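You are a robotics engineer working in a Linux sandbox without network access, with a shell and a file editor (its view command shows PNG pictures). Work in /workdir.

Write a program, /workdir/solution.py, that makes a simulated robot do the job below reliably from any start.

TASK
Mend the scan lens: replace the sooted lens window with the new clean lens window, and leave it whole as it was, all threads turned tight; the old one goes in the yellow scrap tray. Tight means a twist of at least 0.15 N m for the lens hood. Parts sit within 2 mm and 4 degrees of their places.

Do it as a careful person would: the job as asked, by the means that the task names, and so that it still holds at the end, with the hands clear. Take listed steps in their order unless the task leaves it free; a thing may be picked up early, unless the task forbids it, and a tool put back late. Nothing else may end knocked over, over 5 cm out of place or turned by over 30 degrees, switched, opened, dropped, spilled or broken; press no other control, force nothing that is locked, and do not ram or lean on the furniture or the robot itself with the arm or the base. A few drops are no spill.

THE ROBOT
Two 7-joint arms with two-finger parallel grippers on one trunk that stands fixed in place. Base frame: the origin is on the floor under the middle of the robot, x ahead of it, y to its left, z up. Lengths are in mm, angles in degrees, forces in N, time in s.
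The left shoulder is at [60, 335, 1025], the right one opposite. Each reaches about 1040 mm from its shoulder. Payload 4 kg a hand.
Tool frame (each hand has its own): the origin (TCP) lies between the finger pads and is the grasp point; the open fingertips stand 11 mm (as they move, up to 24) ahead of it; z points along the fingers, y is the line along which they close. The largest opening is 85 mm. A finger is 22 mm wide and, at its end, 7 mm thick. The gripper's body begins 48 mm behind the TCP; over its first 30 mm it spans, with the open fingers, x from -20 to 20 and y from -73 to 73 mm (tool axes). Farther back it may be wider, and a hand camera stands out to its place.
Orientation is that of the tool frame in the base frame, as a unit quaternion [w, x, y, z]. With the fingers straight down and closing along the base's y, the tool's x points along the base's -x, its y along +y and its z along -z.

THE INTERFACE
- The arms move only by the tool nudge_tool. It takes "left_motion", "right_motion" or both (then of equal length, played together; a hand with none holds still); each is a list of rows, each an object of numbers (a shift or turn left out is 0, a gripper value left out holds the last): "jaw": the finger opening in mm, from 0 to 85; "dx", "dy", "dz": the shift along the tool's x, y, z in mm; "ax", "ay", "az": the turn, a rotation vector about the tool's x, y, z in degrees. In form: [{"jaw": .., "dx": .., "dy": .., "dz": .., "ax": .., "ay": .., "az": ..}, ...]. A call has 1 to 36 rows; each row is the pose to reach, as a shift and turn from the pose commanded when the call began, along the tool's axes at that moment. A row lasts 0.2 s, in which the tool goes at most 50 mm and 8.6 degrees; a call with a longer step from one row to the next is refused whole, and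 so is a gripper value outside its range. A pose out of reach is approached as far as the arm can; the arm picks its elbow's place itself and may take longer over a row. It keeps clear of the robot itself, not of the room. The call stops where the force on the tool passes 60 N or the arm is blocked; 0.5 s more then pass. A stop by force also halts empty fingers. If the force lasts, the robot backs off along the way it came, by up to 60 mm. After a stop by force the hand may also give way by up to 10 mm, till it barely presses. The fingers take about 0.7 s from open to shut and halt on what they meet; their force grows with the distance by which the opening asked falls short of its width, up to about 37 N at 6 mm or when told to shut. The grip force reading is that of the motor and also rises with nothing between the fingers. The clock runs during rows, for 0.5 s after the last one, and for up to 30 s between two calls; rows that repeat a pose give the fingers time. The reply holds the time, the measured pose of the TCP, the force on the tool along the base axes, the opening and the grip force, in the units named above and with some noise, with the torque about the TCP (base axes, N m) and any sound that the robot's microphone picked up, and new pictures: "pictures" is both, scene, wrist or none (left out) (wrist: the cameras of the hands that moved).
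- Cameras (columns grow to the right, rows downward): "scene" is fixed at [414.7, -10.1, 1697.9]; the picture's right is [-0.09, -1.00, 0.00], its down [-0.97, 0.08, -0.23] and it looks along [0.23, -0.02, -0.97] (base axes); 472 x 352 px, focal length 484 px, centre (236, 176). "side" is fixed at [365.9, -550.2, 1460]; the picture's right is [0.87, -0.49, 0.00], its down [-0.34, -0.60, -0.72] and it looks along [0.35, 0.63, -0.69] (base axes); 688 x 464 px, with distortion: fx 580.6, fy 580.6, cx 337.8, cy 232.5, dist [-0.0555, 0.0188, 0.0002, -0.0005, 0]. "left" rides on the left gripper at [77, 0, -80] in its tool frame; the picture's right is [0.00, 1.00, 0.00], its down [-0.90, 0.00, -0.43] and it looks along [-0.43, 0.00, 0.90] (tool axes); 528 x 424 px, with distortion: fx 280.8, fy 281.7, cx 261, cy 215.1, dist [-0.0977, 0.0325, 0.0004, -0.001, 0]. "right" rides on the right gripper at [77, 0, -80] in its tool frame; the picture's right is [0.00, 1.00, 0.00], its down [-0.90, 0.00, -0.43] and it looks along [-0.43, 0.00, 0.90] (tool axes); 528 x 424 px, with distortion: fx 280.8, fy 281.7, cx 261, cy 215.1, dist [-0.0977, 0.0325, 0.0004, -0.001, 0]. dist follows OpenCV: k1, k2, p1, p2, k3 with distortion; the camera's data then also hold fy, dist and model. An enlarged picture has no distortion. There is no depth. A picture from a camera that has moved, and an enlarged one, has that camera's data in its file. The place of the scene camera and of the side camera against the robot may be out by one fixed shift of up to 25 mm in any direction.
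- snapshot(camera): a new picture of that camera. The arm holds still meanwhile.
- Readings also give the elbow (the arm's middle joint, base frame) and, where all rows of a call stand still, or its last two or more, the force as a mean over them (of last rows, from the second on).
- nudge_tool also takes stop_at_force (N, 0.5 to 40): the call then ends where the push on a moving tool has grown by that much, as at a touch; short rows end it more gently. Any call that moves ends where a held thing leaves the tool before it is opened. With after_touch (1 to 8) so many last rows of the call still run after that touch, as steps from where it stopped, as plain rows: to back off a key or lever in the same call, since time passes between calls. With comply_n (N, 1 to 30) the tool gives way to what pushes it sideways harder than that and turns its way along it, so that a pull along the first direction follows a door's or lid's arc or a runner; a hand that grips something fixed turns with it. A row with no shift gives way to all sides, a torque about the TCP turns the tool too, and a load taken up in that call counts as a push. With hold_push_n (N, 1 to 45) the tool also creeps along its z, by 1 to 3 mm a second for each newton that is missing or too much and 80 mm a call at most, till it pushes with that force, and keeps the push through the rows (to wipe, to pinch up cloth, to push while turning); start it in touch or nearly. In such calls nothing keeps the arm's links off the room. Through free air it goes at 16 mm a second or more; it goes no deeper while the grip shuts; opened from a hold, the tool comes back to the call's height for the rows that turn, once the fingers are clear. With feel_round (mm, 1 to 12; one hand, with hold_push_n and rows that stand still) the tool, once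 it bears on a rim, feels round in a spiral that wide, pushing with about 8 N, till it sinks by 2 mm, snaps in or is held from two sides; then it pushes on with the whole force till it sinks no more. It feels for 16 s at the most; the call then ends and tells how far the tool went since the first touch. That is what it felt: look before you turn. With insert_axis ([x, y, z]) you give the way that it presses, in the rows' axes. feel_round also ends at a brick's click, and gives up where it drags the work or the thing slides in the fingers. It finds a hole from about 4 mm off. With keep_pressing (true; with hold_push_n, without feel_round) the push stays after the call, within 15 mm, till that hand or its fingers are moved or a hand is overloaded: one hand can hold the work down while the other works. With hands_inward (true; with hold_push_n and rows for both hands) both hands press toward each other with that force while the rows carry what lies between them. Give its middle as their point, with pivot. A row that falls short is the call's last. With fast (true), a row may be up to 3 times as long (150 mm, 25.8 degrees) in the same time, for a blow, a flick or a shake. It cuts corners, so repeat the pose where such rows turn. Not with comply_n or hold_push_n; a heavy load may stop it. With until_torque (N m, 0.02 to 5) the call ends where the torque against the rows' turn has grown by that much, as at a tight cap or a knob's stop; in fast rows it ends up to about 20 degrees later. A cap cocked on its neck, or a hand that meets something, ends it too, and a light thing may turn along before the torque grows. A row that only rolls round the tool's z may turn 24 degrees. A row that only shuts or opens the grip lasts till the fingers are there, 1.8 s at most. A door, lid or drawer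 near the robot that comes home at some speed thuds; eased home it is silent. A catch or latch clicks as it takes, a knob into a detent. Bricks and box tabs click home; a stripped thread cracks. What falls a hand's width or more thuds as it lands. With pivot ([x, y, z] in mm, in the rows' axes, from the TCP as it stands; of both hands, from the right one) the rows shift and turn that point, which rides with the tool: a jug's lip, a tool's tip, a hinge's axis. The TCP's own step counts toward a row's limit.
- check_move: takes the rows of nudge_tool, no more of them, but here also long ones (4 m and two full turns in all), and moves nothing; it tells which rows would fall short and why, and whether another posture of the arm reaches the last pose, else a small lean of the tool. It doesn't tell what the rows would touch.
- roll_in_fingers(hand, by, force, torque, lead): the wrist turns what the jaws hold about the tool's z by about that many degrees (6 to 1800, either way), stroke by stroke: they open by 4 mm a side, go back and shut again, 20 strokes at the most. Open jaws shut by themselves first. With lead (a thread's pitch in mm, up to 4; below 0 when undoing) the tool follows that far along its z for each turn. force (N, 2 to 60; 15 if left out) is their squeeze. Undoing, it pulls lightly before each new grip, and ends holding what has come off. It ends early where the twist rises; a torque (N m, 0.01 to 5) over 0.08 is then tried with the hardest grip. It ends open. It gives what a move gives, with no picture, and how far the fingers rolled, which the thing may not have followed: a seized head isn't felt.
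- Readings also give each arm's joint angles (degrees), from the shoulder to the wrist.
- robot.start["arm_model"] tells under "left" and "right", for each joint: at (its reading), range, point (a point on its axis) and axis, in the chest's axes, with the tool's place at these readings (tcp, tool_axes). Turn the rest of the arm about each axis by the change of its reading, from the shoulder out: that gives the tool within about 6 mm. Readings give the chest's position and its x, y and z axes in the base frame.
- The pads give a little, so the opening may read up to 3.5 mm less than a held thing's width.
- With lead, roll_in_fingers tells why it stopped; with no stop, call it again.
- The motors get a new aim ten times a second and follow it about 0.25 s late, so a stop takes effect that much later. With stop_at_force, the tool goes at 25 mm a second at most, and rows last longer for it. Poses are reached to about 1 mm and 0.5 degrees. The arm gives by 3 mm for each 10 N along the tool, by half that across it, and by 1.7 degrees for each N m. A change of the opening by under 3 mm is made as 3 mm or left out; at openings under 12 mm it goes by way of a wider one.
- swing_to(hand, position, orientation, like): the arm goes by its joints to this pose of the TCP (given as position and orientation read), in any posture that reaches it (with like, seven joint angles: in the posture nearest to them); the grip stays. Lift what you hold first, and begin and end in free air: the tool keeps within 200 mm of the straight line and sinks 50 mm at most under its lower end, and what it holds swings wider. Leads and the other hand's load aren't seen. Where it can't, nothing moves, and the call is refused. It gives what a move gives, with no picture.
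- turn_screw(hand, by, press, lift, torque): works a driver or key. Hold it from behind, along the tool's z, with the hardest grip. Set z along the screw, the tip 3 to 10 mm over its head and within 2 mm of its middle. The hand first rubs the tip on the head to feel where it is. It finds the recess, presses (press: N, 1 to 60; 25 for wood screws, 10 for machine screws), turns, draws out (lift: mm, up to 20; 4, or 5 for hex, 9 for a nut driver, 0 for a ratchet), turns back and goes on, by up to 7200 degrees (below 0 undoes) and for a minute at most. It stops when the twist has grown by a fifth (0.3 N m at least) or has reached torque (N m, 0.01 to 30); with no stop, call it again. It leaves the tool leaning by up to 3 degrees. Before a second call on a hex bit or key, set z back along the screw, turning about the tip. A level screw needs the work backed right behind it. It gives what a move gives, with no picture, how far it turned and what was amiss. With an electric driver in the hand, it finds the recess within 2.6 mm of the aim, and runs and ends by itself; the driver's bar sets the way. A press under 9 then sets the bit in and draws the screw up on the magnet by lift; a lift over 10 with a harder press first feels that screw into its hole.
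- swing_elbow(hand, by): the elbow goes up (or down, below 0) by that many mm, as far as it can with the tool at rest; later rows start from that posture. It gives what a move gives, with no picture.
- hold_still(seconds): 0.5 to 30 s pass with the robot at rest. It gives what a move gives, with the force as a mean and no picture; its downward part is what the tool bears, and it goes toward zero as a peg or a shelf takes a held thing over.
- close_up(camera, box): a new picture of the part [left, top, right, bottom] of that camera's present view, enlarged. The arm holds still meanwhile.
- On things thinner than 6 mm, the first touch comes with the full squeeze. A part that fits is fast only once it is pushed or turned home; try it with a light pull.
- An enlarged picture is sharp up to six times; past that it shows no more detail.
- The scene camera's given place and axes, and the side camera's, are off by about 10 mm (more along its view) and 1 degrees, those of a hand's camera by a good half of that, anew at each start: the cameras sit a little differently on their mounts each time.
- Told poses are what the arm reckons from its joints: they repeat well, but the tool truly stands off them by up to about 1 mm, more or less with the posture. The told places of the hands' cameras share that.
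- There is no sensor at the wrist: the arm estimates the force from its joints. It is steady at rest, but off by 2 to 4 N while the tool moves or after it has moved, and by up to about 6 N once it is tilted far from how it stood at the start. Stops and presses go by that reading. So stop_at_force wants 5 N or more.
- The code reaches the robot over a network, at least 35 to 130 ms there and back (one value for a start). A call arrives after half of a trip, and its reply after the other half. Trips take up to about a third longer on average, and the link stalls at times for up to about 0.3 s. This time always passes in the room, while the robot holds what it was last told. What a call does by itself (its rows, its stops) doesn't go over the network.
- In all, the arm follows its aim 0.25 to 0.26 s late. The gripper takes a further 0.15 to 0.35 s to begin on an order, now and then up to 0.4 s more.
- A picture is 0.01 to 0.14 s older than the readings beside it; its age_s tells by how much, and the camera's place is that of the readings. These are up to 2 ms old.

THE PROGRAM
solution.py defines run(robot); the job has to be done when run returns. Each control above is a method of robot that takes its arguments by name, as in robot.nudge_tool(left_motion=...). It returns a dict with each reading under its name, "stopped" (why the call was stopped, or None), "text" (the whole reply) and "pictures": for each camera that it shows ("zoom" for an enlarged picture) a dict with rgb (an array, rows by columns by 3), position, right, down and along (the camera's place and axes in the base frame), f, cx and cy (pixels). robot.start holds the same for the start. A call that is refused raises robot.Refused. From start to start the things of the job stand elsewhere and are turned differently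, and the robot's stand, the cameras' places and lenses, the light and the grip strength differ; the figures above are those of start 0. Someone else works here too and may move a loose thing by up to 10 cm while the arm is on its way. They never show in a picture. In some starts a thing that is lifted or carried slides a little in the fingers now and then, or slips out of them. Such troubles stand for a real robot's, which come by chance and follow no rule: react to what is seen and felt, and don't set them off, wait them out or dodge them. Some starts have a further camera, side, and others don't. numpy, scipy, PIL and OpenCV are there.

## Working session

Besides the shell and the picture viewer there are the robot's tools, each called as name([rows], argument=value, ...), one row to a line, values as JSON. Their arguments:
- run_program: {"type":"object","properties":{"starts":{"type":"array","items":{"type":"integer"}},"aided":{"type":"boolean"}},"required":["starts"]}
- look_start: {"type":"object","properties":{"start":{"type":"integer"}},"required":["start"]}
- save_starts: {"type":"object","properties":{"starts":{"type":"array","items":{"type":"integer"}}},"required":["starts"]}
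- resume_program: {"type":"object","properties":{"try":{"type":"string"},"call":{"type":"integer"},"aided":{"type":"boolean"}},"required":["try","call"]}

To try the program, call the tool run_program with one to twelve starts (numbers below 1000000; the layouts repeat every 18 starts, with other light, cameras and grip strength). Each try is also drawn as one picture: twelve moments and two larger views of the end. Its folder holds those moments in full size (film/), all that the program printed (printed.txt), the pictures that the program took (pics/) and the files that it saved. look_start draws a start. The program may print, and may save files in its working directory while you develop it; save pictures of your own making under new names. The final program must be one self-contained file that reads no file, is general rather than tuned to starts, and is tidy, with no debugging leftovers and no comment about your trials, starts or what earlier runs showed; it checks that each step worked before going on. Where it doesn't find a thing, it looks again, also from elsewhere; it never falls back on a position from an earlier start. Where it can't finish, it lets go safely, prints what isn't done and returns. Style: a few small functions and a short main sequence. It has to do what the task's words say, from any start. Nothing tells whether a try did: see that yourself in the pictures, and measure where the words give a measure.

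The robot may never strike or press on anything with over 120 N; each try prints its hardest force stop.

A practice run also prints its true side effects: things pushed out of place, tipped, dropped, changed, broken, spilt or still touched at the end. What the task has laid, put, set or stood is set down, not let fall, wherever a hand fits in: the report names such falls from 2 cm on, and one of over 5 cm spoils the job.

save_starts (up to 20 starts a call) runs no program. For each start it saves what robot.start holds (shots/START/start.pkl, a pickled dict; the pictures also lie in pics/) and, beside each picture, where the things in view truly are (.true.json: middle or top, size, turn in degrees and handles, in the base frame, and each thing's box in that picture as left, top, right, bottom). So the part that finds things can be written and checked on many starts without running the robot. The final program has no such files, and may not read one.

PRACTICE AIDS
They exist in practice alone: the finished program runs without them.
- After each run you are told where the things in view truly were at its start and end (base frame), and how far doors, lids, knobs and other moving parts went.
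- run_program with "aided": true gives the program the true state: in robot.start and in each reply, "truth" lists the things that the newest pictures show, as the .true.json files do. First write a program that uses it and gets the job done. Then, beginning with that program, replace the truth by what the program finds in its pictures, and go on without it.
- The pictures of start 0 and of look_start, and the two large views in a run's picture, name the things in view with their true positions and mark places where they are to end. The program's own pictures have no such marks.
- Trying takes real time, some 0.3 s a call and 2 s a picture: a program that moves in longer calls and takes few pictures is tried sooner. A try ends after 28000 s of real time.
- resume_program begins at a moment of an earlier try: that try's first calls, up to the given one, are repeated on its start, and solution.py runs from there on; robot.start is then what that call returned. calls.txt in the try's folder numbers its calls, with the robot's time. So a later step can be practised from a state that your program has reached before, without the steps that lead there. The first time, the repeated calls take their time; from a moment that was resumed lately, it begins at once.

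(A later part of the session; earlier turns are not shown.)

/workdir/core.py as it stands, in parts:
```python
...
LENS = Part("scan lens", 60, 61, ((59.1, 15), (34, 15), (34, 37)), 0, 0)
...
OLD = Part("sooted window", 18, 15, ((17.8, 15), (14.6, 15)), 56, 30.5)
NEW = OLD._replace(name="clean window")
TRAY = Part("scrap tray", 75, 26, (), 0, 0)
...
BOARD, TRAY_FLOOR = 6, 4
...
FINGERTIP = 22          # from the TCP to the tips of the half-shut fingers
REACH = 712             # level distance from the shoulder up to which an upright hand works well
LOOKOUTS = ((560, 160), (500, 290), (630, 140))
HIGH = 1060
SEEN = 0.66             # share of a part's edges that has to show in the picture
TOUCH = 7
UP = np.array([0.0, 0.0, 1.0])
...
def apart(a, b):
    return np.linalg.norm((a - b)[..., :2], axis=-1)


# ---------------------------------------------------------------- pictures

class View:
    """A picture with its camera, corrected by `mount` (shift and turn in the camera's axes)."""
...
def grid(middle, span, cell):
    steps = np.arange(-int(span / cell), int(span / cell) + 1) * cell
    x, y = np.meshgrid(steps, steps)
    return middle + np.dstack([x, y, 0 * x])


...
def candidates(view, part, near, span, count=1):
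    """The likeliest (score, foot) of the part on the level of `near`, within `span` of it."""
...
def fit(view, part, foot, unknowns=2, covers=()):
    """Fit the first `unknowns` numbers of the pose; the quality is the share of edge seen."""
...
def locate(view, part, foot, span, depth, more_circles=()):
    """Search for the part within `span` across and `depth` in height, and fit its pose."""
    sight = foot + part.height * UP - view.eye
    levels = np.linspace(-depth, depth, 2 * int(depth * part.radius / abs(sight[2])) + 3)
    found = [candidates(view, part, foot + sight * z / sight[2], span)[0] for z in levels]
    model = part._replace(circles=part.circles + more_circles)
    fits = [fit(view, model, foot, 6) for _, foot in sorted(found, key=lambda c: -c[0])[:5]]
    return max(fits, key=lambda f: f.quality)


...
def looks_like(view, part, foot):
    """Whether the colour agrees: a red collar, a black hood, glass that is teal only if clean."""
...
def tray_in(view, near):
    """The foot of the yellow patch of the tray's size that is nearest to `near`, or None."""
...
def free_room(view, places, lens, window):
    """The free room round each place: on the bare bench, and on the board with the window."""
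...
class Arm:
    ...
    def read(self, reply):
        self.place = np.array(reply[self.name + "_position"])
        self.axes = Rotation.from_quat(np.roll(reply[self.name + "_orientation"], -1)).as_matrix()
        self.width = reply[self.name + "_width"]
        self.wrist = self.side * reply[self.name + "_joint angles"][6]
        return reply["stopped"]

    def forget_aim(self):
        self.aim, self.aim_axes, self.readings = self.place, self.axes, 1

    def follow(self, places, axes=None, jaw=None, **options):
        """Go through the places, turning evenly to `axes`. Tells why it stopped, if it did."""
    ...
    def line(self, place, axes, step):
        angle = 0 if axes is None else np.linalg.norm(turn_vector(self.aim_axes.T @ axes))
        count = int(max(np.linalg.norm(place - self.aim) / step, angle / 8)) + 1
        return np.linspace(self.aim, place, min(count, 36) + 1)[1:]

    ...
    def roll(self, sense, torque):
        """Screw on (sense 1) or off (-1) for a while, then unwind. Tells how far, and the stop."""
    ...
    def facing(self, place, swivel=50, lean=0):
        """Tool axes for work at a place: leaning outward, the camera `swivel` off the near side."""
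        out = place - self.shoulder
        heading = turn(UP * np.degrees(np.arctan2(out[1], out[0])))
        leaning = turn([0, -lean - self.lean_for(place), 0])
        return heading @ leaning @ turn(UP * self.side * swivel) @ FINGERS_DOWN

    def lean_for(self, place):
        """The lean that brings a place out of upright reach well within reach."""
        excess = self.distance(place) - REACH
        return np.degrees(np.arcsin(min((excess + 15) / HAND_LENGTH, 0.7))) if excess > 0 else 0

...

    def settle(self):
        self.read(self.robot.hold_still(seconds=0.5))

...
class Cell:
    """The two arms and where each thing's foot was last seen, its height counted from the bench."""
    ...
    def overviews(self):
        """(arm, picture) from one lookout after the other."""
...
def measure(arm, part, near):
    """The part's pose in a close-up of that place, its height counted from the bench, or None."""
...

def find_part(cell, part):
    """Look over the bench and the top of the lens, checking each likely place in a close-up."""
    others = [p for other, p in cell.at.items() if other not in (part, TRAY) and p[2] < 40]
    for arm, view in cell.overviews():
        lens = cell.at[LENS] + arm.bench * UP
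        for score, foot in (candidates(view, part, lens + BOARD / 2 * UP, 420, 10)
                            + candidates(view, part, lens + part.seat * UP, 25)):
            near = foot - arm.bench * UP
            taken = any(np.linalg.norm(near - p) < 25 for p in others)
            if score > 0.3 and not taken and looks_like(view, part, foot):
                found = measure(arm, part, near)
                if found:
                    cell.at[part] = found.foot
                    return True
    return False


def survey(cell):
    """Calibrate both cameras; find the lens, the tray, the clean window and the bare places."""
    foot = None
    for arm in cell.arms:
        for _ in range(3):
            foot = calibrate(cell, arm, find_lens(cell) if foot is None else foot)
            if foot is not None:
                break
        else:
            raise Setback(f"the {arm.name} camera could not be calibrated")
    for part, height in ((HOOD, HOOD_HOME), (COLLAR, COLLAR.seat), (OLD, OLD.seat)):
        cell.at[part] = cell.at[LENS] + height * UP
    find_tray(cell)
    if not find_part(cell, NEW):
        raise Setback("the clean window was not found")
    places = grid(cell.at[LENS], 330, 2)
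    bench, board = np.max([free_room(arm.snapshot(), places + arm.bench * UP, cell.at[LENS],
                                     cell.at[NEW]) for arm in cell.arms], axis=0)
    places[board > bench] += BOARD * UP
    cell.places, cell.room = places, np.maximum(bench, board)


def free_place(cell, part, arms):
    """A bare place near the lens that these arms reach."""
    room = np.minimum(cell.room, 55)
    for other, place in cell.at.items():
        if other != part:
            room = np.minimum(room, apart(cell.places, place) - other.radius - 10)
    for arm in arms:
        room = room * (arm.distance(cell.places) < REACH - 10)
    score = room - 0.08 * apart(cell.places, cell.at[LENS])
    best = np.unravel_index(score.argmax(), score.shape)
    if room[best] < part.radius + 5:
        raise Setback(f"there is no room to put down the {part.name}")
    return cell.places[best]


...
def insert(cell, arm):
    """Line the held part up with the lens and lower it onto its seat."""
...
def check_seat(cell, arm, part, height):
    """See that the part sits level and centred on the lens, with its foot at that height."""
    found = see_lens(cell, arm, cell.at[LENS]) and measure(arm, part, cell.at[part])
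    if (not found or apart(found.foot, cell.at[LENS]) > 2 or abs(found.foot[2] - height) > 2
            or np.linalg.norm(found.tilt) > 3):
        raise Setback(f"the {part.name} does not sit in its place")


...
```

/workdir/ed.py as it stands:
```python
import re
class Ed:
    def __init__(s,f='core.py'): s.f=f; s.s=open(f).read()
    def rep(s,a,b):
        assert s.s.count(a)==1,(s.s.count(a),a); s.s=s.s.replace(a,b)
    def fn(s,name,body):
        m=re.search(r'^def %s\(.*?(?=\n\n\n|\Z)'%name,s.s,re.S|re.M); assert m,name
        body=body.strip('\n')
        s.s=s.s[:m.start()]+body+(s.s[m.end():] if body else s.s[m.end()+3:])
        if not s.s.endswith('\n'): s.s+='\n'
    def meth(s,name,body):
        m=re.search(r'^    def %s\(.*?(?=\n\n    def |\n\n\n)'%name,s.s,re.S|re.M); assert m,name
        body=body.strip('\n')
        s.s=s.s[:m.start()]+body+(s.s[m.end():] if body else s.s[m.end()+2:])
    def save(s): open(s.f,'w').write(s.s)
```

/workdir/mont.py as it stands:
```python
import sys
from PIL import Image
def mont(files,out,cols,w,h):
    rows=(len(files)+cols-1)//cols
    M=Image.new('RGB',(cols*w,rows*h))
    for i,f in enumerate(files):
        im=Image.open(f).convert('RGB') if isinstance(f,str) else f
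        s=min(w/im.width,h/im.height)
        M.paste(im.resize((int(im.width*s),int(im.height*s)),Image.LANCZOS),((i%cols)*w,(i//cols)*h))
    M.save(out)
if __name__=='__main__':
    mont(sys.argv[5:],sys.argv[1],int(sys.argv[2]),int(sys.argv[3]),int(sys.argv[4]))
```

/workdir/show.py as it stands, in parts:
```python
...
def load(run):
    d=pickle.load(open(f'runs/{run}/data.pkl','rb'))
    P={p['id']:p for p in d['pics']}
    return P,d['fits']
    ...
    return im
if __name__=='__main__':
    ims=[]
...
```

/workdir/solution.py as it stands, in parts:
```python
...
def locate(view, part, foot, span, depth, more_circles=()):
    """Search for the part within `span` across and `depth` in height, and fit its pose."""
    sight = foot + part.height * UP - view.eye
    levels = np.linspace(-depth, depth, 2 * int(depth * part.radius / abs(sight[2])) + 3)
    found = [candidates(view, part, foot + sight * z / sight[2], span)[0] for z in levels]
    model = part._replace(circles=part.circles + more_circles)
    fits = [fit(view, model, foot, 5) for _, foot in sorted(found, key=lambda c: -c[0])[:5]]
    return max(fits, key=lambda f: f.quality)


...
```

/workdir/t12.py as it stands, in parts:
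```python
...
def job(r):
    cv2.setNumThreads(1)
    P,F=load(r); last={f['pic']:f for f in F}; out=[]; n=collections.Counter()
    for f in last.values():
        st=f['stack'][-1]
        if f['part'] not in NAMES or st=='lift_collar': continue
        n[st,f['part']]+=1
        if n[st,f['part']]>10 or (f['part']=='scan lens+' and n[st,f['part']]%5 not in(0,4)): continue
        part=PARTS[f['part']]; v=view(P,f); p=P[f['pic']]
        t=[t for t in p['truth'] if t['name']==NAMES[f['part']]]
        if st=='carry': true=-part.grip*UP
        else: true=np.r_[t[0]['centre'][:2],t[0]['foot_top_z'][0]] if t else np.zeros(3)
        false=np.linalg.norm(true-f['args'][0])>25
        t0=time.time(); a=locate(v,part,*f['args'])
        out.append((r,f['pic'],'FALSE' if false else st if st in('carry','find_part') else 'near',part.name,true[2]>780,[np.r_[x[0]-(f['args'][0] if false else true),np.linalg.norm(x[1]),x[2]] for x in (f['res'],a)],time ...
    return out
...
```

```bash
cd /workdir && cat > /tmp/ed6.py <<'EOF'
import sys; sys.path.insert(0,'/workdir')
from ed import Ed
e=Ed('core.py')
e.rep('fit(view, model, foot, 6)','fit(view, model, foot, 5)')
e.rep('''    return max(fits, key=lambda f: f.quality)
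''','''    plain = max(fits, key=lambda f: f.quality)
    glaring = fit(view, model, plain.foot, 6)
    return glaring if part in (OLD, NEW) and glaring.quality > plain.quality + 0.04 else plain
''')
e.save()
EOF
python3 /tmp/ed6.py; sed -i "s/if f\['part'\] not in NAMES or/if 'window' != f['part'][-6:] or/" t12.py; python3 t12.py '01[57]'; python3 - <<'EOF'
import pickle,numpy as np
s=pickle.load(open('/workdir/shots/0/start.pkl','rb'))
for k,v in s['arm_model']['left'].items(): print(k,np.round(v,2).tolist())
print(s['arm_model']['right']['range'])
EOF
```

```text
('FALSE', 'window', False) 16 worst 015_start14 145
     [('1', 46, [-20.54, 20.77, 0.66]), ('5', 48, [-26.13, 30.86, 0.81]), ('19', 46, [-13.56, 23.04, 0.67]), ('24', 46, [-15.02, 33.65, 0.77])]
('FALSE', 'window', True) 6 worst 017_start28 191
     [('28', 180, [-17.47, 21.7, 0.68]), ('28', 182, [-14.6, 1.85, 0.68])]
('carry', 'window', False) 66 worst 015_start13 140
     0 mean [-0.06 -0.02  0.34  1.56  0.93] sd [1.2  0.66 1.5 ] max [ 4.34  1.92  3.63 15.83] qmin 0.56
     1 mean [ 0.09 -0.02  0.14  1.62  0.94] sd [1.42 0.66 1.88] max [ 4.34  1.92  5.52 15.83] qmin 0.56
('find_part', 'window', False) 38 worst 015_start1 43
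     0 mean [ 1.93 -1.76 -3.43  1.03  0.85] sd [1.95 2.03 1.95] max [ 4.82  6.81  7.07 15.09] qmin 0.35
     1 mean [ 1.82 -1.71 -3.43  0.89  0.91] sd [1.94 1.64 1.52] max [ 4.63  5.86  5.46 15.09] qmin 0.70
('find_part', 'window', True) 3 worst 017_start28 144
     0 mean [ 1.05 -0.81 -1.27  0.94  0.62] sd [1.1  1.1  0.66] max [2.49 1.74 1.77 1.42] qmin 0.53
     1 mean [-0.06 -0.32 -0.03  0.93  0.9 ] sd [1.   0.55 0.29] max [1.43 0.88 0.37 1.04] qmin 0.89
('near', 'window', False) 58 worst 015_start7 118
     0 mean [ 0.71  0.03 -0.48  0.5   0.96] sd [0.8  0.8  0.89] max [ 2.47  2.4   4.95 15.33] qmin 0.85
     1 mean [ 0.71  0.03 -0.48  0.5   0.96] sd [0.8  0.8  0.89] max [ 2.47  2.4   4.95 15.33] qmin 0.85
('near', 'window', True) 51 worst 015_start13 191
     0 mean [ 0.24 -0.06  0.51  0.34  0.86] sd [0.65 0.54 1.27] max [1.84 1.83 2.65 2.16] qmin 0.65
     1 mean [ 0.5   0.04 -0.13  0.41  0.94] sd [0.68 0.57 0.54] max [1.84 1.7  1.45 2.16] qmin 0.77
0.24108730344211354
at [-4.11, 20.7, -24.07, 84.19, 8.55, 76.88, 159.62]
range [[-175.0, 175.0], [-126.0, 126.0], [-175.0, 175.0], [2.0, 145.0], [-175.0, 175.0], [-117.0, 117.0], [-175.0, 175.0]]
point [[60.0, 330.0, -128.4], [59.6, 335.4, 0.0], [133.3, 347.1, 196.8], [205.5, 346.4, 394.5], [393.6, 269.3, 348.3], [490.2, 233.0, 324.3], [490.3, 232.9, 156.8]]
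axis [[0.0, 0.0, -1.0], [-0.07, 1.0, 0.0], [0.35, 0.03, 0.94], [0.32, 0.94, -0.14], [0.91, -0.34, -0.23], [0.35, 0.94, 0.0], [0.0, 0.0, -1.0]]Traceback (most recent call last):
  File "<stdin>", line 3, in <module>
    return _wrapfunc(a, 'round', decimals=decimals, out=out)
    return _wrapit(obj, method, *args, **kwds)
    result = getattr(arr, method)(*args, **kwds)
numpy._core._exceptions._UFuncOutputCastingError: Cannot cast ufunc 'multiply' output from dtype('float64') to dtype('bool') with casting rule 'same_kind'
```

```bash
cd /workdir && sed -i 's/return glaring if part in (OLD, NEW) and glaring.quality > plain.quality + 0.04 else plain/return glaring if glaring.quality > plain.quality + 0.12 else plain/' core.py; sed -i "s/if 'window' != f\['part'\]\[-6:\] or/if f['part'] not in NAMES or/" t12.py; python3 t12.py '01[57]' | grep -v "^     0" | paste - - | cut -c1-220; grep -h " \. nudge" runs/017_start20/log.txt | sed 's/  */ /g' | cut -c1-140; for f in runs/01[357]_start*/log.txt; do grep -A3 "calibrate  [lr]" $f | grep "z \[ *[12][0-9]\." | sed 's/.*nudge \(.\).* j /\1 /' | cut -c1-14| tr '\n' ' '; done
```

```text
('FALSE', 's hood', False) 1 worst 015_start12 191	     []
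('FALSE', 'window', False) 16 worst 015_start14 145	     [('1', 46, [-20.54, 20.77, 0.66]), ('5', 48, [-26.13, 30.86, 0.81]), ('19', 46, [-13.56, 23.04, 0.67]), ('24', 46, [-15.02, 33.65, 0.77])]
('FALSE', 'window', True) 6 worst 017_start28 191	     [('28', 180, [-17.47, 21.7, 0.68]), ('28', 182, [-14.6, 1.85, 0.68])]
('carry', 'collar', False) 43 worst 015_start5 178	     1 mean [ 0.02 -0.07  0.81  0.74  0.87] sd [0.47 0.34 2.94] max [ 1.16  0.99 12.17  4.38] qmin 0.33
('carry', 's hood', False) 41 worst 015_start17 206	     1 mean [ 0.2   0.09 -2.12  0.79  0.88] sd [0.59 0.57 2.68] max [1.49 1.58 9.45 4.35] qmin 0.81
('carry', 'window', False) 66 worst 015_start13 140	     1 mean [-0.06 -0.02  0.34  1.56  0.93] sd [1.2  0.66 1.5 ] max [ 4.34  1.92  3.63 15.83] qmin 0.56
('find_part', 'collar', False) 2 worst 015_start5 192	     1 mean [-0.74 -0.1  -0.35  1.1   0.96] sd [0.38 2.2  2.08] max [1.12 2.3  2.42 2.05] qmin 0.92
('find_part', 's hood', False) 4 worst 015_start17 219	     1 mean [ 0.36 -2.65  0.04  0.52  0.91] sd [0.25 0.43 0.33] max [0.7  3.11 0.49 0.94] qmin 0.87
('find_part', 'window', False) 38 worst 015_start1 43	     1 mean [ 1.94 -1.79 -3.56  0.91  0.91] sd [1.97 1.81 1.52] max [ 4.82  6.81  6.44 15.09] qmin 0.70
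('find_part', 'window', True) 3 worst 017_start28 144	     1 mean [-0.06 -0.32 -0.03  0.93  0.9 ] sd [1.   0.55 0.29] max [1.43 0.88 0.37 1.04] qmin 0.89
('near', 'collar', False) 21 worst 017_start46 136	     1 mean [-0.06 -0.53 -0.41  0.59  0.93] sd [2.15 2.12 2.8 ] max [ 9.44  9.65 11.52  6.81] qmin 0.24
('near', 'collar', True) 40 worst 017_start19 158	     1 mean [ 0.54  0.08 -0.27  0.18  0.9 ] sd [0.56 0.64 0.64] max [1.55 1.59 1.64 0.48] qmin 0.76
('near', 'n lens', False) 90 worst 015_start1 37	     1 mean [-0.07 -0.1  -0.04  0.37  0.87] sd [0.78 0.73 0.99] max [2.19 2.16 2.02 0.96] qmin 0.77
('near', 's hood', False) 21 worst 015_start1 176	     1 mean [-0.04  0.21 -0.    0.19  1.  ] sd [0.57 0.56 0.5 ] max [0.84 1.53 1.3  0.42] qmin 1.00
('near', 's hood', True) 79 worst 017_start46 189	     1 mean [-0.17  0.04 -0.1   0.71  0.96] sd [0.5  0.6  0.67] max [1.23 1.63 2.2  1.45] qmin 0.88
('near', 'window', False) 58 worst 015_start7 118	     1 mean [ 0.71  0.03 -0.48  0.5   0.96] sd [0.8  0.8  0.89] max [ 2.47  2.4   4.95 15.33] qmin 0.85
('near', 'window', True) 51 worst 015_start1 114	     1 mean [ 0.53  0.03 -0.15  0.39  0.93] sd [0.66 0.58 0.54] max [1.84 1.83 1.45 2.16] qmin 0.74
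0.392968054886522	
[1 1s] . nudge r [559.5, -159.6, 1060.1] z [0. 0.1] w 85.2 F [-0.4, 0.2, -1.3] j 61.5 131.0
[2 3s] . nudge l [559.9, 159.5, 1058.8] z [-0.2 0.1] w 85.2 F [0.7, -1.1, -2.0] j 64.1 116.5
[6 10s] . nudge r [429.6, -381.0, 1059.8] z [0.1 0.1] w 85.2 F [0.4, -0.6, -3.0] j 92.9 146.6
[7 11s] . nudge l [570.1, 51.4, 955.7] z [17.5 -8.9] w 85.2 F [1.8, 0.2, 0.1] j 91.8 84.2
[10 15s] . nudge l [604.0, 34.9, 909.3] z [ 7.8 -4.2] w 85.2 F [1.6, 0.1, -2.1] j 72.6 90.5 left hand out of reach, approached as far as the
[11 16s] . nudge l [604.0, 34.2, 909.9] z [ 7.9 -4.2] w 85.2 F [1.2, -1.4, -1.8] j 72.6 90.4
[12 19s] . nudge l [430.7, 380.7, 1059.6] z [ 0.1 -0.1] w 85.2 F [1.2, -2.1, -1.2] j 95.4 101.6
l 81.6 120.3 r 78.0 111.0 l 78.4 107.7 r 83.1 107.8 l 82.0 114.7 r 98.7 90.3 l 81.5 120.0 l 90.3 99.9 r 84.2 110.1 l 85.5 106.3 r 88.5 103.8 l 87.6 112.7 r 82.1 105.0 l 84.6 98.0 r 89.8 109.2 l 92.2 110.1 r 82.9 112.3 l 86.9 97.6 r 78.6 110.9 l 79.2 108.1 r 90.2 93.7 l 86.9 102.1 r 78.2 104.8 l 75.9 108.5 r 82.9 107.8 l 81.7 119.6 r 78.4 108.4 l 81.2 117.8 r 90.3 90.3 l 83.0 104.1 r 77.1 106.4 l 82.1 118.8 r 93.5 108.7 l 83.1 114.3 r 98.6 90.2 l 75.0 108.0 r 92.6 94.1 l 78.2 112.2 r 95.0 90.6 l 85.4 106.1 r 88.3 104.3 l 84.8 97.8 r 89.9 110.1 l 87.1 97.7 r 78.5 111.3 l 79.0 108.5 r 90.4 93.6 l 83.4 95.2 r 77.9 113.5 l 76.8 116.7 r 82.4 97.1 l 91.8 84.2 l 90.0 94.8 r 83.0 122.2 l 91.4 115.9 r 83.2 115.7 l 84.2 121.5 r 78.6 113.8 l 81.8 112.6 r 78.5 113.6 l 84.1 121.8 r 90.4 98.4 l 82.2 119.8 r 77.3 111.5 l 82.2 116.5 r 102.0 -171.3 l 73.6 105.8 l 80.3 116.4 r 78.4 113.2 
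```

View /workdir/runs/017_start20/film.png

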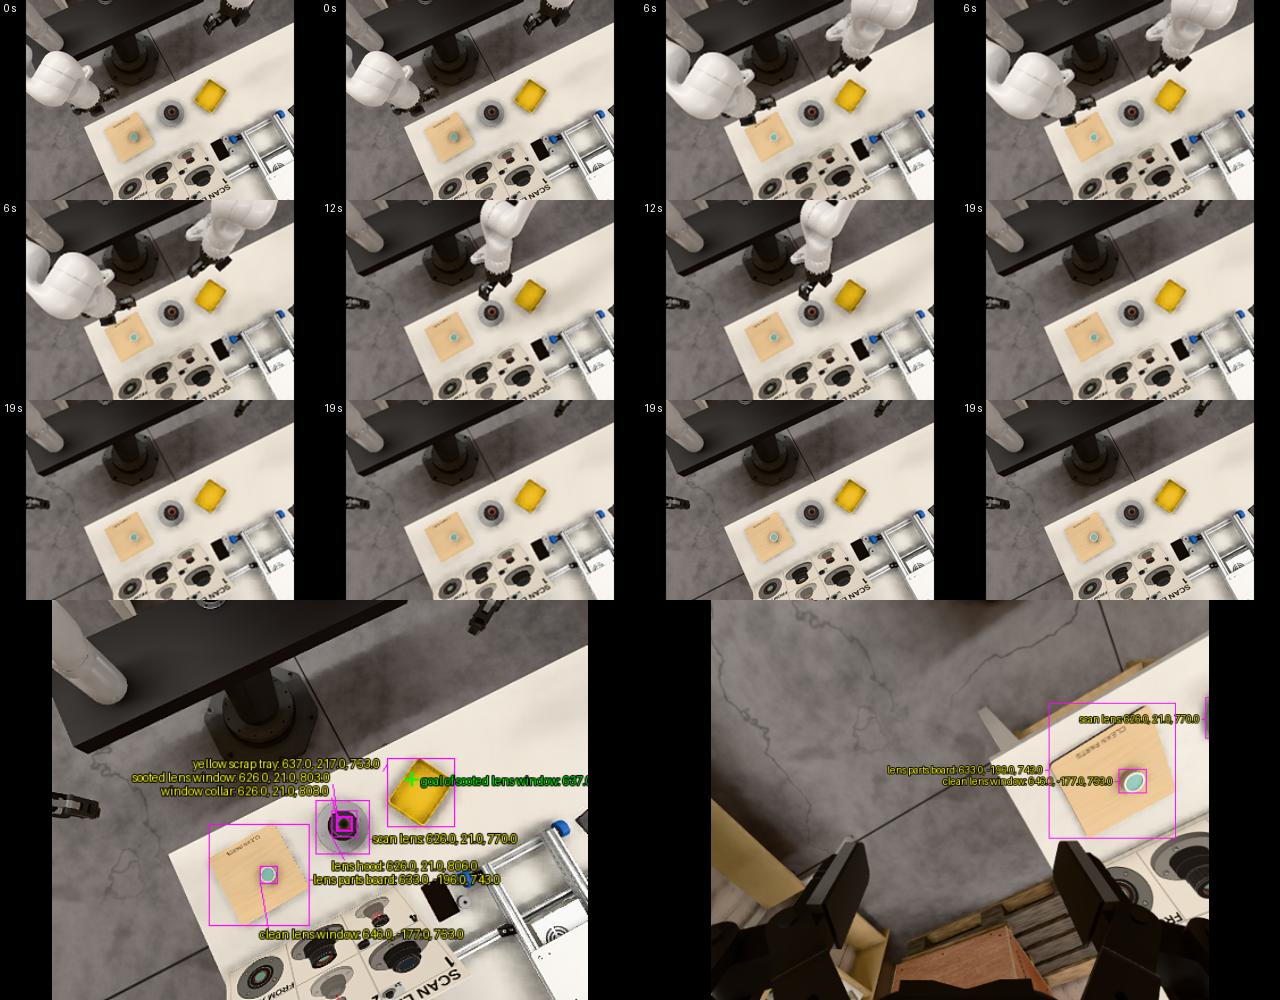

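save_starts(starts=[20,32,46,28,34,50,51,52,53,54,55,56,57,58,59,60,61,62,63,64])

```text
shots/20: start.pkl, pics/000_scene.true.json, pics/000_right.true.json, pics/000_left.true.json, pics/000_side.true.json
shots/32: start.pkl, pics/000_scene.true.json, pics/000_right.true.json, pics/000_left.true.json, pics/000_side.true.json
shots/46: start.pkl, pics/000_scene.true.json, pics/000_right.true.json, pics/000_left.true.json, pics/000_side.true.json
shots/28: start.pkl, pics/000_scene.true.json, pics/000_right.true.json, pics/000_left.true.json, pics/000_side.true.json
shots/34: start.pkl, pics/000_scene.true.json, pics/000_right.true.json, pics/000_left.true.json, pics/000_side.true.json
shots/50: start.pkl, pics/000_scene.true.json, pics/000_right.true.json, pics/000_left.true.json, pics/000_side.true.json
shots/51: start.pkl, pics/000_scene.true.json, pics/000_right.true.json, pics/000_left.true.json, pics/000_side.true.json
shots/52: start.pkl, pics/000_scene.true.json, pics/000_right.true.json, pics/000_left.true.json, pics/000_side.true.json
shots/53: start.pkl, pics/000_scene.true.json, pics/000_right.true.json, pics/000_left.true.json, pics/000_side.true.json
shots/54: start.pkl, pics/000_scene.true.json, pics/000_right.true.json, pics/000_left.true.json, pics/000_side.true.json
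shots/55: start.pkl, pics/000_scene.true.json, pics/000_right.true.json, pics/000_left.true.json, pics/000_side.true.json
shots/56: start.pkl, pics/000_scene.true.json, pics/000_right.true.json, pics/000_left.true.json, pics/000_side.true.json
shots/57: start.pkl, pics/000_scene.true.json, pics/000_right.true.json, pics/000_left.true.json, pics/000_side.true.json
shots/58: start.pkl, pics/000_scene.true.json, pics/000_right.true.json, pics/000_left.true.json, pics/000_side.true.json
shots/59: start.pkl, pics/000_scene.true.json, pics/000_right.true.json, pics/000_left.true.json, pics/000_side.true.json
shots/60: start.pkl, pics/000_scene.true.json, pics/000_right.true.json, pics/000_left.true.json, pics/000_side.true.json
shots/61: start.pkl, pics/000_scene.true.json, pics/000_right.true.json, pics/000_left.true.json, pics/000_side.true.json
shots/62: start.pkl, pics/000_scene.true.json, pics/000_right.true.json, pics/000_left.true.json, pics/000_side.true.json
shots/63: start.pkl, pics/000_scene.true.json, pics/000_right.true.json, pics/000_left.true.json, pics/000_side.true.json
shots/64: start.pkl, pics/000_scene.true.json, pics/000_right.true.json, pics/000_left.true.json, pics/000_side.true.json
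```

```bash
cd /workdir && python3 - <<'EOF'
import pickle,glob,numpy as np
for f in sorted(glob.glob('shots/*/start.pkl'),key=lambda s:int(s.split('/')[1])):
    n=int(f.split('/')[1])
    if 3<n<18: continue
    s=pickle.load(open(f,'rb')); r=lambda k:' '.join(str(int(round(x))) for x in s[k])
    print(n,r('left_position'),':',r('left_joint angles'),'|',r('right_position'),':',r('right_joint angles'), '|',r('chest position'), max(abs(np.abs(s[a+'_orientation'])-[0,0,1,0]).max() for a in('left','right')).round(2))
EOF
```

```text
0 490 233 1040 : -4 21 -24 84 9 77 160 | 432 -159 1066 : -7 19 -44 86 13 81 143 | 0 0 1025 0.0
1 513 180 1017 : -10 32 -49 79 24 79 142 | 480 -254 1054 : -24 24 -52 84 19 81 152 | 0 0 1025 0.0
2 475 265 1085 : -32 26 -65 80 24 88 148 | 523 -146 1000 : -2 33 -41 77 22 77 141 | 0 0 1025 0.0
3 513 179 1027 : -10 32 -48 78 24 81 142 | 495 -224 1005 : -21 31 -56 87 26 76 143 | 0 0 1025 0.0
20 472 270 1073 : 138 -44 81 86 44 99 128 | 506 -199 995 : -14 32 -50 85 25 75 142 | 0 0 1025 0.0
28 433 156 1057 : -4 18 -40 87 12 79 143 | 435 -148 1050 : -2 19 -39 87 12 78 142 | 0 0 1025 0.0
32 540 59 1064 : 18 36 -24 55 14 91 142 | 491 -375 1055 : 33 23 58 86 -20 82 -154 | 0 0 1025 0.0
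34 467 277 1047 : -36 27 -65 88 25 81 148 | 445 -117 1068 : 7 21 -32 80 11 82 141 | 0 0 1025 0.0
46 431 159 1070 : 0 16 -33 85 9 81 146 | 421 -185 1081 : -10 14 -41 87 10 82 148 | 0 0 1025 0.0
50 451 90 1098 : 18 22 -22 72 8 88 142 | 542 -407 999 : 29 39 70 82 -37 84 -139 | 0 0 1025 0.0
51 527 132 1010 : 2 34 -37 74 20 79 142 | 475 -265 1058 : -36 34 -78 85 33 88 139 | 0 0 1025 0.0
52 464 285 1087 : -38 25 -68 83 23 87 151 | 453 -79 1085 : 21 22 -18 72 7 86 142 | 0 0 1025 0.0
53 448 103 1042 : 8 23 -34 82 13 78 138 | 483 -250 998 : -31 35 -69 91 34 78 138 | 0 0 1025 0.0
54 500 212 995 : -11 28 -41 87 19 72 148 | 428 -166 1097 : -9 17 -46 82 12 86 144 | 0 0 1025 0.0
55 494 228 1058 : -17 26 -48 80 19 82 150 | 480 -254 1011 : -32 34 -70 90 32 79 139 | 0 0 1025 0.0
56 472 269 1032 : -31 26 -60 89 23 78 150 | 421 -186 1094 : -15 16 -48 85 12 84 146 | 0 0 1025 0.0
57 508 192 998 : -8 29 -39 84 19 74 147 | 422 -183 1070 : -14 17 -48 88 12 81 145 | 0 0 1025 0.0
58 488 239 1004 : -17 26 -43 89 18 72 151 | 519 -160 999 : -4 32 -41 79 21 76 142 | 0 0 1025 0.0
59 435 148 1051 : -4 20 -42 87 14 79 141 | 499 -216 1024 : -22 33 -62 83 29 81 139 | 0 0 1025 0.0
60 507 194 1048 : -2 25 -29 78 12 81 153 | 443 -122 1058 : 3 22 -38 82 13 81 139 | 0 0 1025 0.0
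61 496 222 996 : -12 26 -39 88 17 71 150 | 501 -211 1026 : -17 30 -51 82 23 79 144 | 0 0 1025 0.0
62 515 175 1046 : -4 28 -38 75 17 82 147 | 499 -219 1044 : -23 32 -63 81 29 84 140 | 0 0 1025 0.0
63 426 173 1100 : 0 14 -30 82 7 86 150 | 489 -237 1016 : -26 31 -61 87 28 78 142 | 0 0 1025 0.0
64 432 157 1056 : 0 17 -33 87 10 78 146 | 512 -183 994 : -12 33 -50 83 26 76 140 | 0 0 1025 0.0
```

```bash
cd /workdir && cat > /tmp/ed7.py <<'EOF'
import sys; sys.path.insert(0,'/workdir')
from ed import Ed
e=Ed('core.py')
e.rep('REACH = 712 ','REACH = 718 ')
e.rep('REACH - 10)','REACH - 16)')
e.rep('(excess + 15)','(excess + 20)')
e.rep('HIGH = 1060\n','HIGH = 1060\nPOSTURE = [-25, 20, -45, 80, 15, 85, 120]\n')
e.rep('''    def settle(self):''','''    def take_posture(self):
        """High over the bench, swing into the posture that leaves every joint room to work."""
        place = np.array([500.0, self.side * 290, HIGH + 50])
        self.follow(self.line(place, None, 40))
        orientation = np.roll(Rotation.from_matrix(self.facing(place)).as_quat(), 1)
        self.read(self.robot.swing_to(hand=self.name, position=place.tolist(),
                                      orientation=orientation.tolist(), like=POSTURE))
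        self.forget_aim()

    def settle(self):''')
e.rep('''    foot = None
    for arm in cell.arms:
''','''    for arm in cell.arms:
        arm.take_posture()
    foot = None
    for arm in cell.arms:
''')
e.fn('find_part','''
def find_part(cell, part):
    """Look over the bench and the lens until two views agree, which no printed likeness does."""
    others = [p for other, p in cell.at.items() if other not in (part, TRAY) and p[2] < 40]
    earlier = []
    for arm, view in cell.overviews():
        lens, feet = cell.at[LENS] + arm.bench * UP, []
        for score, foot in (candidates(view, part, lens + BOARD / 2 * UP, 420, 10)
                            + candidates(view, part, lens + part.seat * UP, 25)):
            near = foot - arm.bench * UP
            taken = any(np.linalg.norm(near - p) < 25 for p in others)
            if score > 0.3 and not taken and looks_like(view, part, foot):
                found = measure(arm, part, near)
                feet += [found.foot] if found else []
        for foot in feet:
            if any(np.linalg.norm(foot - other) < 12 for other in earlier):
                cell.at[part] = foot
                return True
        earlier += feet
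    return False
''')
e.rep('''apart(found.foot, cell.at[LENS]) > 2 or abs(found.foot[2] - height) > 2
            or np.linalg.norm(found.tilt) > 3)''','''apart(found.foot, cell.at[LENS]) > 2 or abs(found.foot[2] - height) > 2.5
            or np.linalg.norm(found.tilt) > 3.5)''')
e.save()
EOF
python3 /tmp/ed7.py; cat > e11.py <<'EOF'

def run(robot):
    cell = Cell(robot)
    for arm in cell.arms:
        try: arm.take_posture()
        except robot.Refused as e: print('REF', e)
    r = robot.hold_still(seconds=0.5)
    print(r['clock'], [(r[a+'_position'], np.round(r[a+'_joint angles']).astype(int).tolist()) for a in ('left','right')])
EOF
cat core.py e11.py > solution.py
```

```text
(no output)
```

run_program(starts=[20,32,50,0], aided=true)

```text
start 20: the program ran to its end; ended at 14 s after 5 calls; force stops 0; side effects: none; picture: runs/019_start20/film.png
truly, at the start (base frame, mm): scan lens middle [626.0, 21.0, 770.0], turned -51.0 degrees; clean lens window middle [646.0, -177.0, 753.0], turned 98.0 degrees; window collar middle [626.0, 21.0, 808.0], turned -51.0 degrees; lens hood middle [626.0, 21.0, 806.0], turned -51.0 degrees; sooted lens window middle [626.0, 21.0, 803.0], turned -51.0 degrees; lens scrap top [637.0, 217.0, 744.0], turned -63.0 degrees; lens parts board middle [633.0, -196.0, 743.0], turned -87.0 degrees; yellow scrap tray middle [637.0, 217.0, 753.0], turned -63.0 degrees; scan lens leaflet middle [890.0, -140.0, 873.0], turned -90.0 degrees
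truly, at the end (base frame, mm): scan lens middle [626.0, 21.0, 770.0], turned -51.0 degrees; clean lens window middle [646.0, -177.0, 753.0], turned 98.0 degrees; window collar middle [626.0, 21.0, 808.0], turned -51.0 degrees; lens hood middle [626.0, 21.0, 806.0], turned -51.0 degrees; sooted lens window middle [626.0, 21.0, 803.0], turned -51.0 degrees; lens scrap top [637.0, 217.0, 744.0], turned -63.0 degrees; yellow scrap tray middle [637.0, 217.0, 753.0], turned -63.0 degrees; lens parts board middle [633.0, -196.0, 743.0], turned -87.0 degrees
13.9 [([500.2, 290.0, 1110.0], [-19, 21, -37, 72, 13, 90, 118]), ([499.8, -290.3, 1110.0], [-21, 23, -42, 72, 15, 91, 118])]

start 32: the program ran to its end; ended at 24 s after 5 calls; force stops 0; side effects: none; picture: runs/019_start32/film.png
truly, at the start (base frame, mm): scan lens middle [612.0, -122.0, 770.0], turned -106.0 degrees; clean lens window middle [689.0, -361.0, 753.0], turned -114.0 degrees; window collar middle [612.0, -122.0, 808.0], turned -106.0 degrees; lens hood middle [612.0, -122.0, 806.0], turned -106.0 degrees; sooted lens window middle [612.0, -122.0, 803.0], turned -106.0 degrees; lens scrap top [611.0, 123.0, 744.0], turned -100.0 degrees; yellow scrap tray middle [611.0, 123.0, 753.0], turned -100.0 degrees; lens parts board middle [655.0, -337.0, 743.0], turned -91.0 degrees; grey spacer middle [838.0, 84.0, 748.0], turned -90.0 degrees
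truly, at the end (base frame, mm): scan lens middle [612.0, -122.0, 770.0], turned -106.0 degrees; clean lens window middle [689.0, -361.0, 753.0], turned -114.0 degrees; window collar middle [612.0, -122.0, 808.0], turned -106.0 degrees; lens hood middle [612.0, -122.0, 806.0], turned -106.0 degrees; sooted lens window middle [612.0, -122.0, 803.0], turned -106.0 degrees; lens scrap top [611.0, 123.0, 744.0], turned -100.0 degrees; lens parts board middle [655.0, -337.0, 743.0], turned -91.0 degrees; yellow scrap tray middle [611.0, 123.0, 753.0], turned -100.0 degrees
23.7 [([500.0, 290.1, 1110.1], [-19, 22, -37, 72, 13, 90, 120]), ([500.3, -290.0, 1110.3], [-22, 22, -42, 72, 15, 90, 118])]

start 50: the program ran to its end; ended at 23 s after 5 calls; force stops 0; side effects: none; picture: runs/019_start50/film.png
truly, at the start (base frame, mm): scan lens middle [612.0, -122.0, 770.0], turned -106.0 degrees; clean lens window middle [689.0, -361.0, 753.0], turned -114.0 degrees; window collar middle [612.0, -122.0, 808.0], turned -106.0 degrees; lens hood middle [612.0, -122.0, 806.0], turned -106.0 degrees; sooted lens window middle [612.0, -122.0, 803.0], turned -106.0 degrees; lens scrap top [611.0, 123.0, 744.0], turned -100.0 degrees; lens parts board middle [655.0, -337.0, 743.0], turned -91.0 degrees; yellow scrap tray middle [611.0, 123.0, 753.0], turned -100.0 degrees; scan lens leaflet middle [890.0, -240.0, 873.0], turned -90.0 degrees; filter plug middle [770.0, -441.0, 628.0], turned 0.0 degrees
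truly, at the end (base frame, mm): scan lens middle [612.0, -122.0, 770.0], turned -106.0 degrees; clean lens window middle [689.0, -361.0, 753.0], turned -114.0 degrees; window collar middle [612.0, -122.0, 808.0], turned -106.0 degrees; lens hood middle [612.0, -122.0, 806.0], turned -106.0 degrees; sooted lens window middle [612.0, -122.0, 803.0], turned -106.0 degrees; lens scrap top [611.0, 123.0, 744.0], turned -100.0 degrees; lens parts board middle [655.0, -337.0, 743.0], turned -91.0 degrees; yellow scrap tray middle [611.0, 123.0, 753.0], turned -100.0 degrees
22.5 [([499.9, 290.0, 1109.9], [-22, 22, -42, 72, 15, 90, 118]), ([499.4, -289.8, 1110.0], [-21, 22, -42, 72, 15, 91, 118])]

start 0: the program ran to its end; ended at 10 s after 5 calls; force stops 0; side effects: none; picture: runs/019_start0/film.png
truly, at the start (base frame, mm): scan lens middle [659.0, 24.0, 770.0], turned -92.0 degrees; clean lens window middle [619.0, -230.0, 753.0], turned -103.0 degrees; window collar middle [659.0, 24.0, 808.0], turned -92.0 degrees; lens hood middle [659.0, 24.0, 806.0], turned -92.0 degrees; sooted lens window middle [659.0, 24.0, 803.0], turned -92.0 degrees; lens scrap top [653.0, 195.0, 744.0], turned -75.0 degrees; yellow scrap tray middle [653.0, 195.0, 753.0], turned -75.0 degrees; lens parts board middle [606.0, -238.0, 743.0], turned -90.0 degrees
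truly, at the end (base frame, mm): scan lens middle [659.0, 24.0, 770.0], turned -92.0 degrees; clean lens window middle [619.0, -230.0, 753.0], turned -103.0 degrees; window collar middle [659.0, 24.0, 808.0], turned -92.0 degrees; lens hood middle [659.0, 24.0, 806.0], turned -92.0 degrees; sooted lens window middle [659.0, 24.0, 803.0], turned -92.0 degrees; lens scrap top [653.0, 195.0, 744.0], turned -75.0 degrees; lens parts board middle [606.0, -238.0, 743.0], turned -90.0 degrees; yellow scrap tray middle [653.0, 195.0, 753.0], turned -75.0 degrees
10.0 [([500.0, 289.8, 1109.8], [-22, 23, -43, 72, 15, 91, 118]), ([499.6, -290.1, 1110.1], [-21, 22, -42, 72, 14, 90, 118])]
```

save_starts(starts=[65,66,67,68,69,70,71,72,73,74,75,76,77,78,79,80,81,82,83,84])

```text
shots/65: start.pkl, pics/000_scene.true.json, pics/000_right.true.json, pics/000_left.true.json, pics/000_side.true.json
shots/66: start.pkl, pics/000_scene.true.json, pics/000_right.true.json, pics/000_left.true.json, pics/000_side.true.json
shots/67: start.pkl, pics/000_scene.true.json, pics/000_right.true.json, pics/000_left.true.json, pics/000_side.true.json
shots/68: start.pkl, pics/000_scene.true.json, pics/000_right.true.json, pics/000_left.true.json, pics/000_side.true.json
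shots/69: start.pkl, pics/000_scene.true.json, pics/000_right.true.json, pics/000_left.true.json, pics/000_side.true.json
shots/70: start.pkl, pics/000_scene.true.json, pics/000_right.true.json, pics/000_left.true.json, pics/000_side.true.json
shots/71: start.pkl, pics/000_scene.true.json, pics/000_right.true.json, pics/000_left.true.json, pics/000_side.true.json
shots/72: start.pkl, pics/000_scene.true.json, pics/000_right.true.json, pics/000_left.true.json, pics/000_side.true.json
shots/73: start.pkl, pics/000_scene.true.json, pics/000_right.true.json, pics/000_left.true.json, pics/000_side.true.json
shots/74: start.pkl, pics/000_scene.true.json, pics/000_right.true.json, pics/000_left.true.json, pics/000_side.true.json
shots/75: start.pkl, pics/000_scene.true.json, pics/000_right.true.json, pics/000_left.true.json, pics/000_side.true.json
shots/76: start.pkl, pics/000_scene.true.json, pics/000_right.true.json, pics/000_left.true.json, pics/000_side.true.json
shots/77: start.pkl, pics/000_scene.true.json, pics/000_right.true.json, pics/000_left.true.json, pics/000_side.true.json
shots/78: start.pkl, pics/000_scene.true.json, pics/000_right.true.json, pics/000_left.true.json, pics/000_side.true.json
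shots/79: start.pkl, pics/000_scene.true.json, pics/000_right.true.json, pics/000_left.true.json, pics/000_side.true.json
shots/80: start.pkl, pics/000_scene.true.json, pics/000_right.true.json, pics/000_left.true.json, pics/000_side.true.json
shots/81: start.pkl, pics/000_scene.true.json, pics/000_right.true.json, pics/000_left.true.json, pics/000_side.true.json
shots/82: start.pkl, pics/000_scene.true.json, pics/000_right.true.json, pics/000_left.true.json, pics/000_side.true.json
shots/83: start.pkl, pics/000_scene.true.json, pics/000_right.true.json, pics/000_left.true.json, pics/000_side.true.json
shots/84: start.pkl, pics/000_scene.true.json, pics/000_right.true.json, pics/000_left.true.json, pics/000_side.true.json
```

```bash
cd /workdir && cat > /tmp/ed8.py <<'EOF'
import sys; sys.path.insert(0,'/workdir')
from ed import Ed
e=Ed('core.py')
e.meth('take_posture','''
    def take_posture(self):
        """High over the bench, swing into the posture that leaves every joint room to work."""
        for x, y in ((500, 290), (450, 380)):
            place = np.array([x, self.side * y, HIGH + 50.0])
            self.follow(self.line(place, None, 40))
            orientation = np.roll(Rotation.from_matrix(self.facing(place)).as_quat(), 1)
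            with suppress(self.robot.Refused):
                self.read(self.robot.swing_to(hand=self.name, position=place.tolist(),
                                              orientation=orientation.tolist(), like=POSTURE))
                break
        self.forget_aim()
''')
e.save()
EOF
python3 /tmp/ed8.py; cat core.py debug.py > solution.py; cat > t13.py <<'EOF'
from show import *
import glob, json
from multiprocessing import Pool
def job(n):
    cv2.setNumThreads(1)
    s=pickle.load(open(f'shots/{n}/start.pkl','rb')); T={}
    for f in glob.glob(f'shots/{n}/pics/*.true.json'):
        j=json.load(open(f)); j=j if isinstance(j,list) else j.get('things',j.get('truth'))
        T.update({t['name']:t for t in j})
    lens=np.r_[T['scan lens']['centre'][:2],740]; win=np.r_[T['clean lens window']['centre'][:2],746]
    tr=T['lens scrap']; tr=np.r_[(tr.get('top') or tr.get('centre'))[:2],740]
    out=f'{n}'
    for a in('left','right'):
        q=s[a+'_joint angles']
        if q[1]<0 or q[6]<0 or q[2]>0 or abs(q[4])>50: out+=f' {a[0]}{np.round(q).astype(int).tolist()}'
    places=grid(lens,330,2); R=[]; ims=[]
    for a in('left','right'):
        v=View(s['pictures'][a],np.zeros(6)); t=tray_in(v,lens)
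        out+=f' |{a[0]} tray '+('-' if t is None else f'{apart(t,tr):.0f}')
        c=candidates(v,NEW,lens+3*UP,420,10); k=[(i,round(sc,2),bool(looks_like(v,NEW,f))) for i,(sc,f) in enumerate(c) if apart(f,win)<25]
        out+=f' win {k}'
        R.append(free_room(v,places,lens,win))
        ims.append(v.picture['rgb'])
    b,o=np.max(R,0); out+=f' room {b.max():.0f} {(b>32).sum()*4/100:.0f} board {o.max():.0f}'
    return out
if __name__=='__main__':
    ns=sorted(int(f.split('/')[1]) for f in glob.glob('shots/*/start.pkl'))
    with Pool(2) as p: print('\n'.join(p.map(job,[n for n in ns if n>=int(sys.argv[1])])).replace('True','T').replace('[(','').replace(')]','').replace(', ',','))
EOF
python3 t13.py 20
```

```text
20 l[138,-44,81,86,44,99,128] |l tray 7 win 0,0.67,T |r tray - win 0,0.79,T room 80 181 board 54
28 |l tray 29 win 0,0.71,T |r tray - win 1,0.68,T room 104 335 board 83
32 r[33,23,58,86,-20,82,-154] |l tray 3 win 0,0.75,T |r tray - win 0,0.81,T room 76 288 board 63
34 |l tray 10 win 0,0.65,T |r tray 17 win 0,0.8,T room 75 444 board 76
46 |l tray 10 win 0,0.76,T |r tray - win 1,0.69,T room 157 508 board 84
50 r[29,39,70,82,-37,84,-139] |l tray 9 win 0,0.69,T |r tray - win 0,0.83,T room 73 246 board 63
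51 |l tray 9 win 1,0.65,T |r tray 16 win 1,0.79,T room 62 183 board 77
52 |l tray 3 win 1,0.64,T |r tray 13 win 0,0.77,T room 74 401 board 88
53 |l tray 8 win 0,0.62,T |r tray 19 win 1,0.75,T room 107 414 board 90
54 |l tray 9 win [] |r tray 5 win 0,0.72,T room 76 357 board 68
55 |l tray 10 win [] |r tray - win 1,0.85,T room 130 241 board 67
56 |l tray 13 win [] |r tray 5 win 0,0.76,T room 78 179 board 56
57 |l tray 12 win [] |r tray 24 win 0,0.79,T room 81 270 board 55
58 |l tray 21 win 0,0.62,T |r tray - win 1,0.74,T room 62 199 board 88
59 |l tray 7 win 2,0.66,T |r tray - win 1,0.74,T room 70 231 board 76
60 |l tray 4 win [] |r tray 18 win 0,0.78,T room 63 227 board 79
61 |l tray 9 win [] |r tray - win 0,0.86,T room 74 312 board 67
62 |l tray 1 win [] |r tray 17 win 1,0.77,T room 72 305 board 55
63 |l tray 9 win 2,0.69,T |r tray - win 0,0.76,T room 79 278 board 66
64 |l tray 15 win 0,0.76,T |r tray - win 1,0.76,T room 167 395 board 84
65 |l tray 14 win [] |r tray - win 0,0.78,T room 90 191 board 72
66 |l tray 7 win 1,0.62,T |r tray 6 win 1,0.72,T room 72 304 board 86
67 |l tray 12 win 2,0.63,T |r tray 19 win 0,0.76,T room 67 285 board 78
68 |l tray 8 win 1,0.69,T |r tray 9 win 2,0.74,T room 73 302 board 68
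69 |l tray 4 win 6,0.42,False |r tray - win 0,0.74,T room 69 173 board 74
70 |l tray 20 win 1,0.63,T |r tray - win 0,0.79,T room 73 386 board 86
71 |l tray 9 win 1,0.59,T |r tray 15 win 2,0.65,T room 105 357 board 84
72 l[140,-44,83,85,44,99,129] |l tray 14 win [] |r tray 7 win 0,0.73,T room 87 446 board 70
73 |l tray 23 win 0,0.79,T |r tray - win 1,0.86,T room 139 294 board 67
74 |l tray 6 win 0,0.71,T |r tray - win 2,0.77,T room 79 200 board 54
75 |l tray 6 win 1,0.68,T |r tray - win 0,0.73,T room 81 284 board 60
76 l[29,26,52,77,-20,87,-158] |l tray 4 win 3,0.47,T |r tray 20 win 1,0.69,T room 62 242 board 88
77 |l tray 6 win 2,0.65,T |r tray - win 0,0.79,T room 71 254 board 77
78 |l tray 13 win 1,0.65,T |r tray - win 0,0.78,T room 61 200 board 79
79 |l tray 5 win [] |r tray - win 0,0.87,T room 76 301 board 70
80 |l tray 4 win 0,0.73,T |r tray 8 win 0,0.78,T room 70 286 board 56
81 |l tray 7 win 2,0.68,T |r tray - win 0,0.81,T room 81 250 board 66
82 |l tray 15 win 0,0.78,T |r tray - win 1,0.74,T room 171 425 board 83
83 |l tray 12 win 1,0.69,T |r tray 8 win 0,0.79,T room 84 245 board 74
84 |l tray 8 win 2,0.6,T |r tray 15 win 0,0.74,T room 70 283 board 89
```

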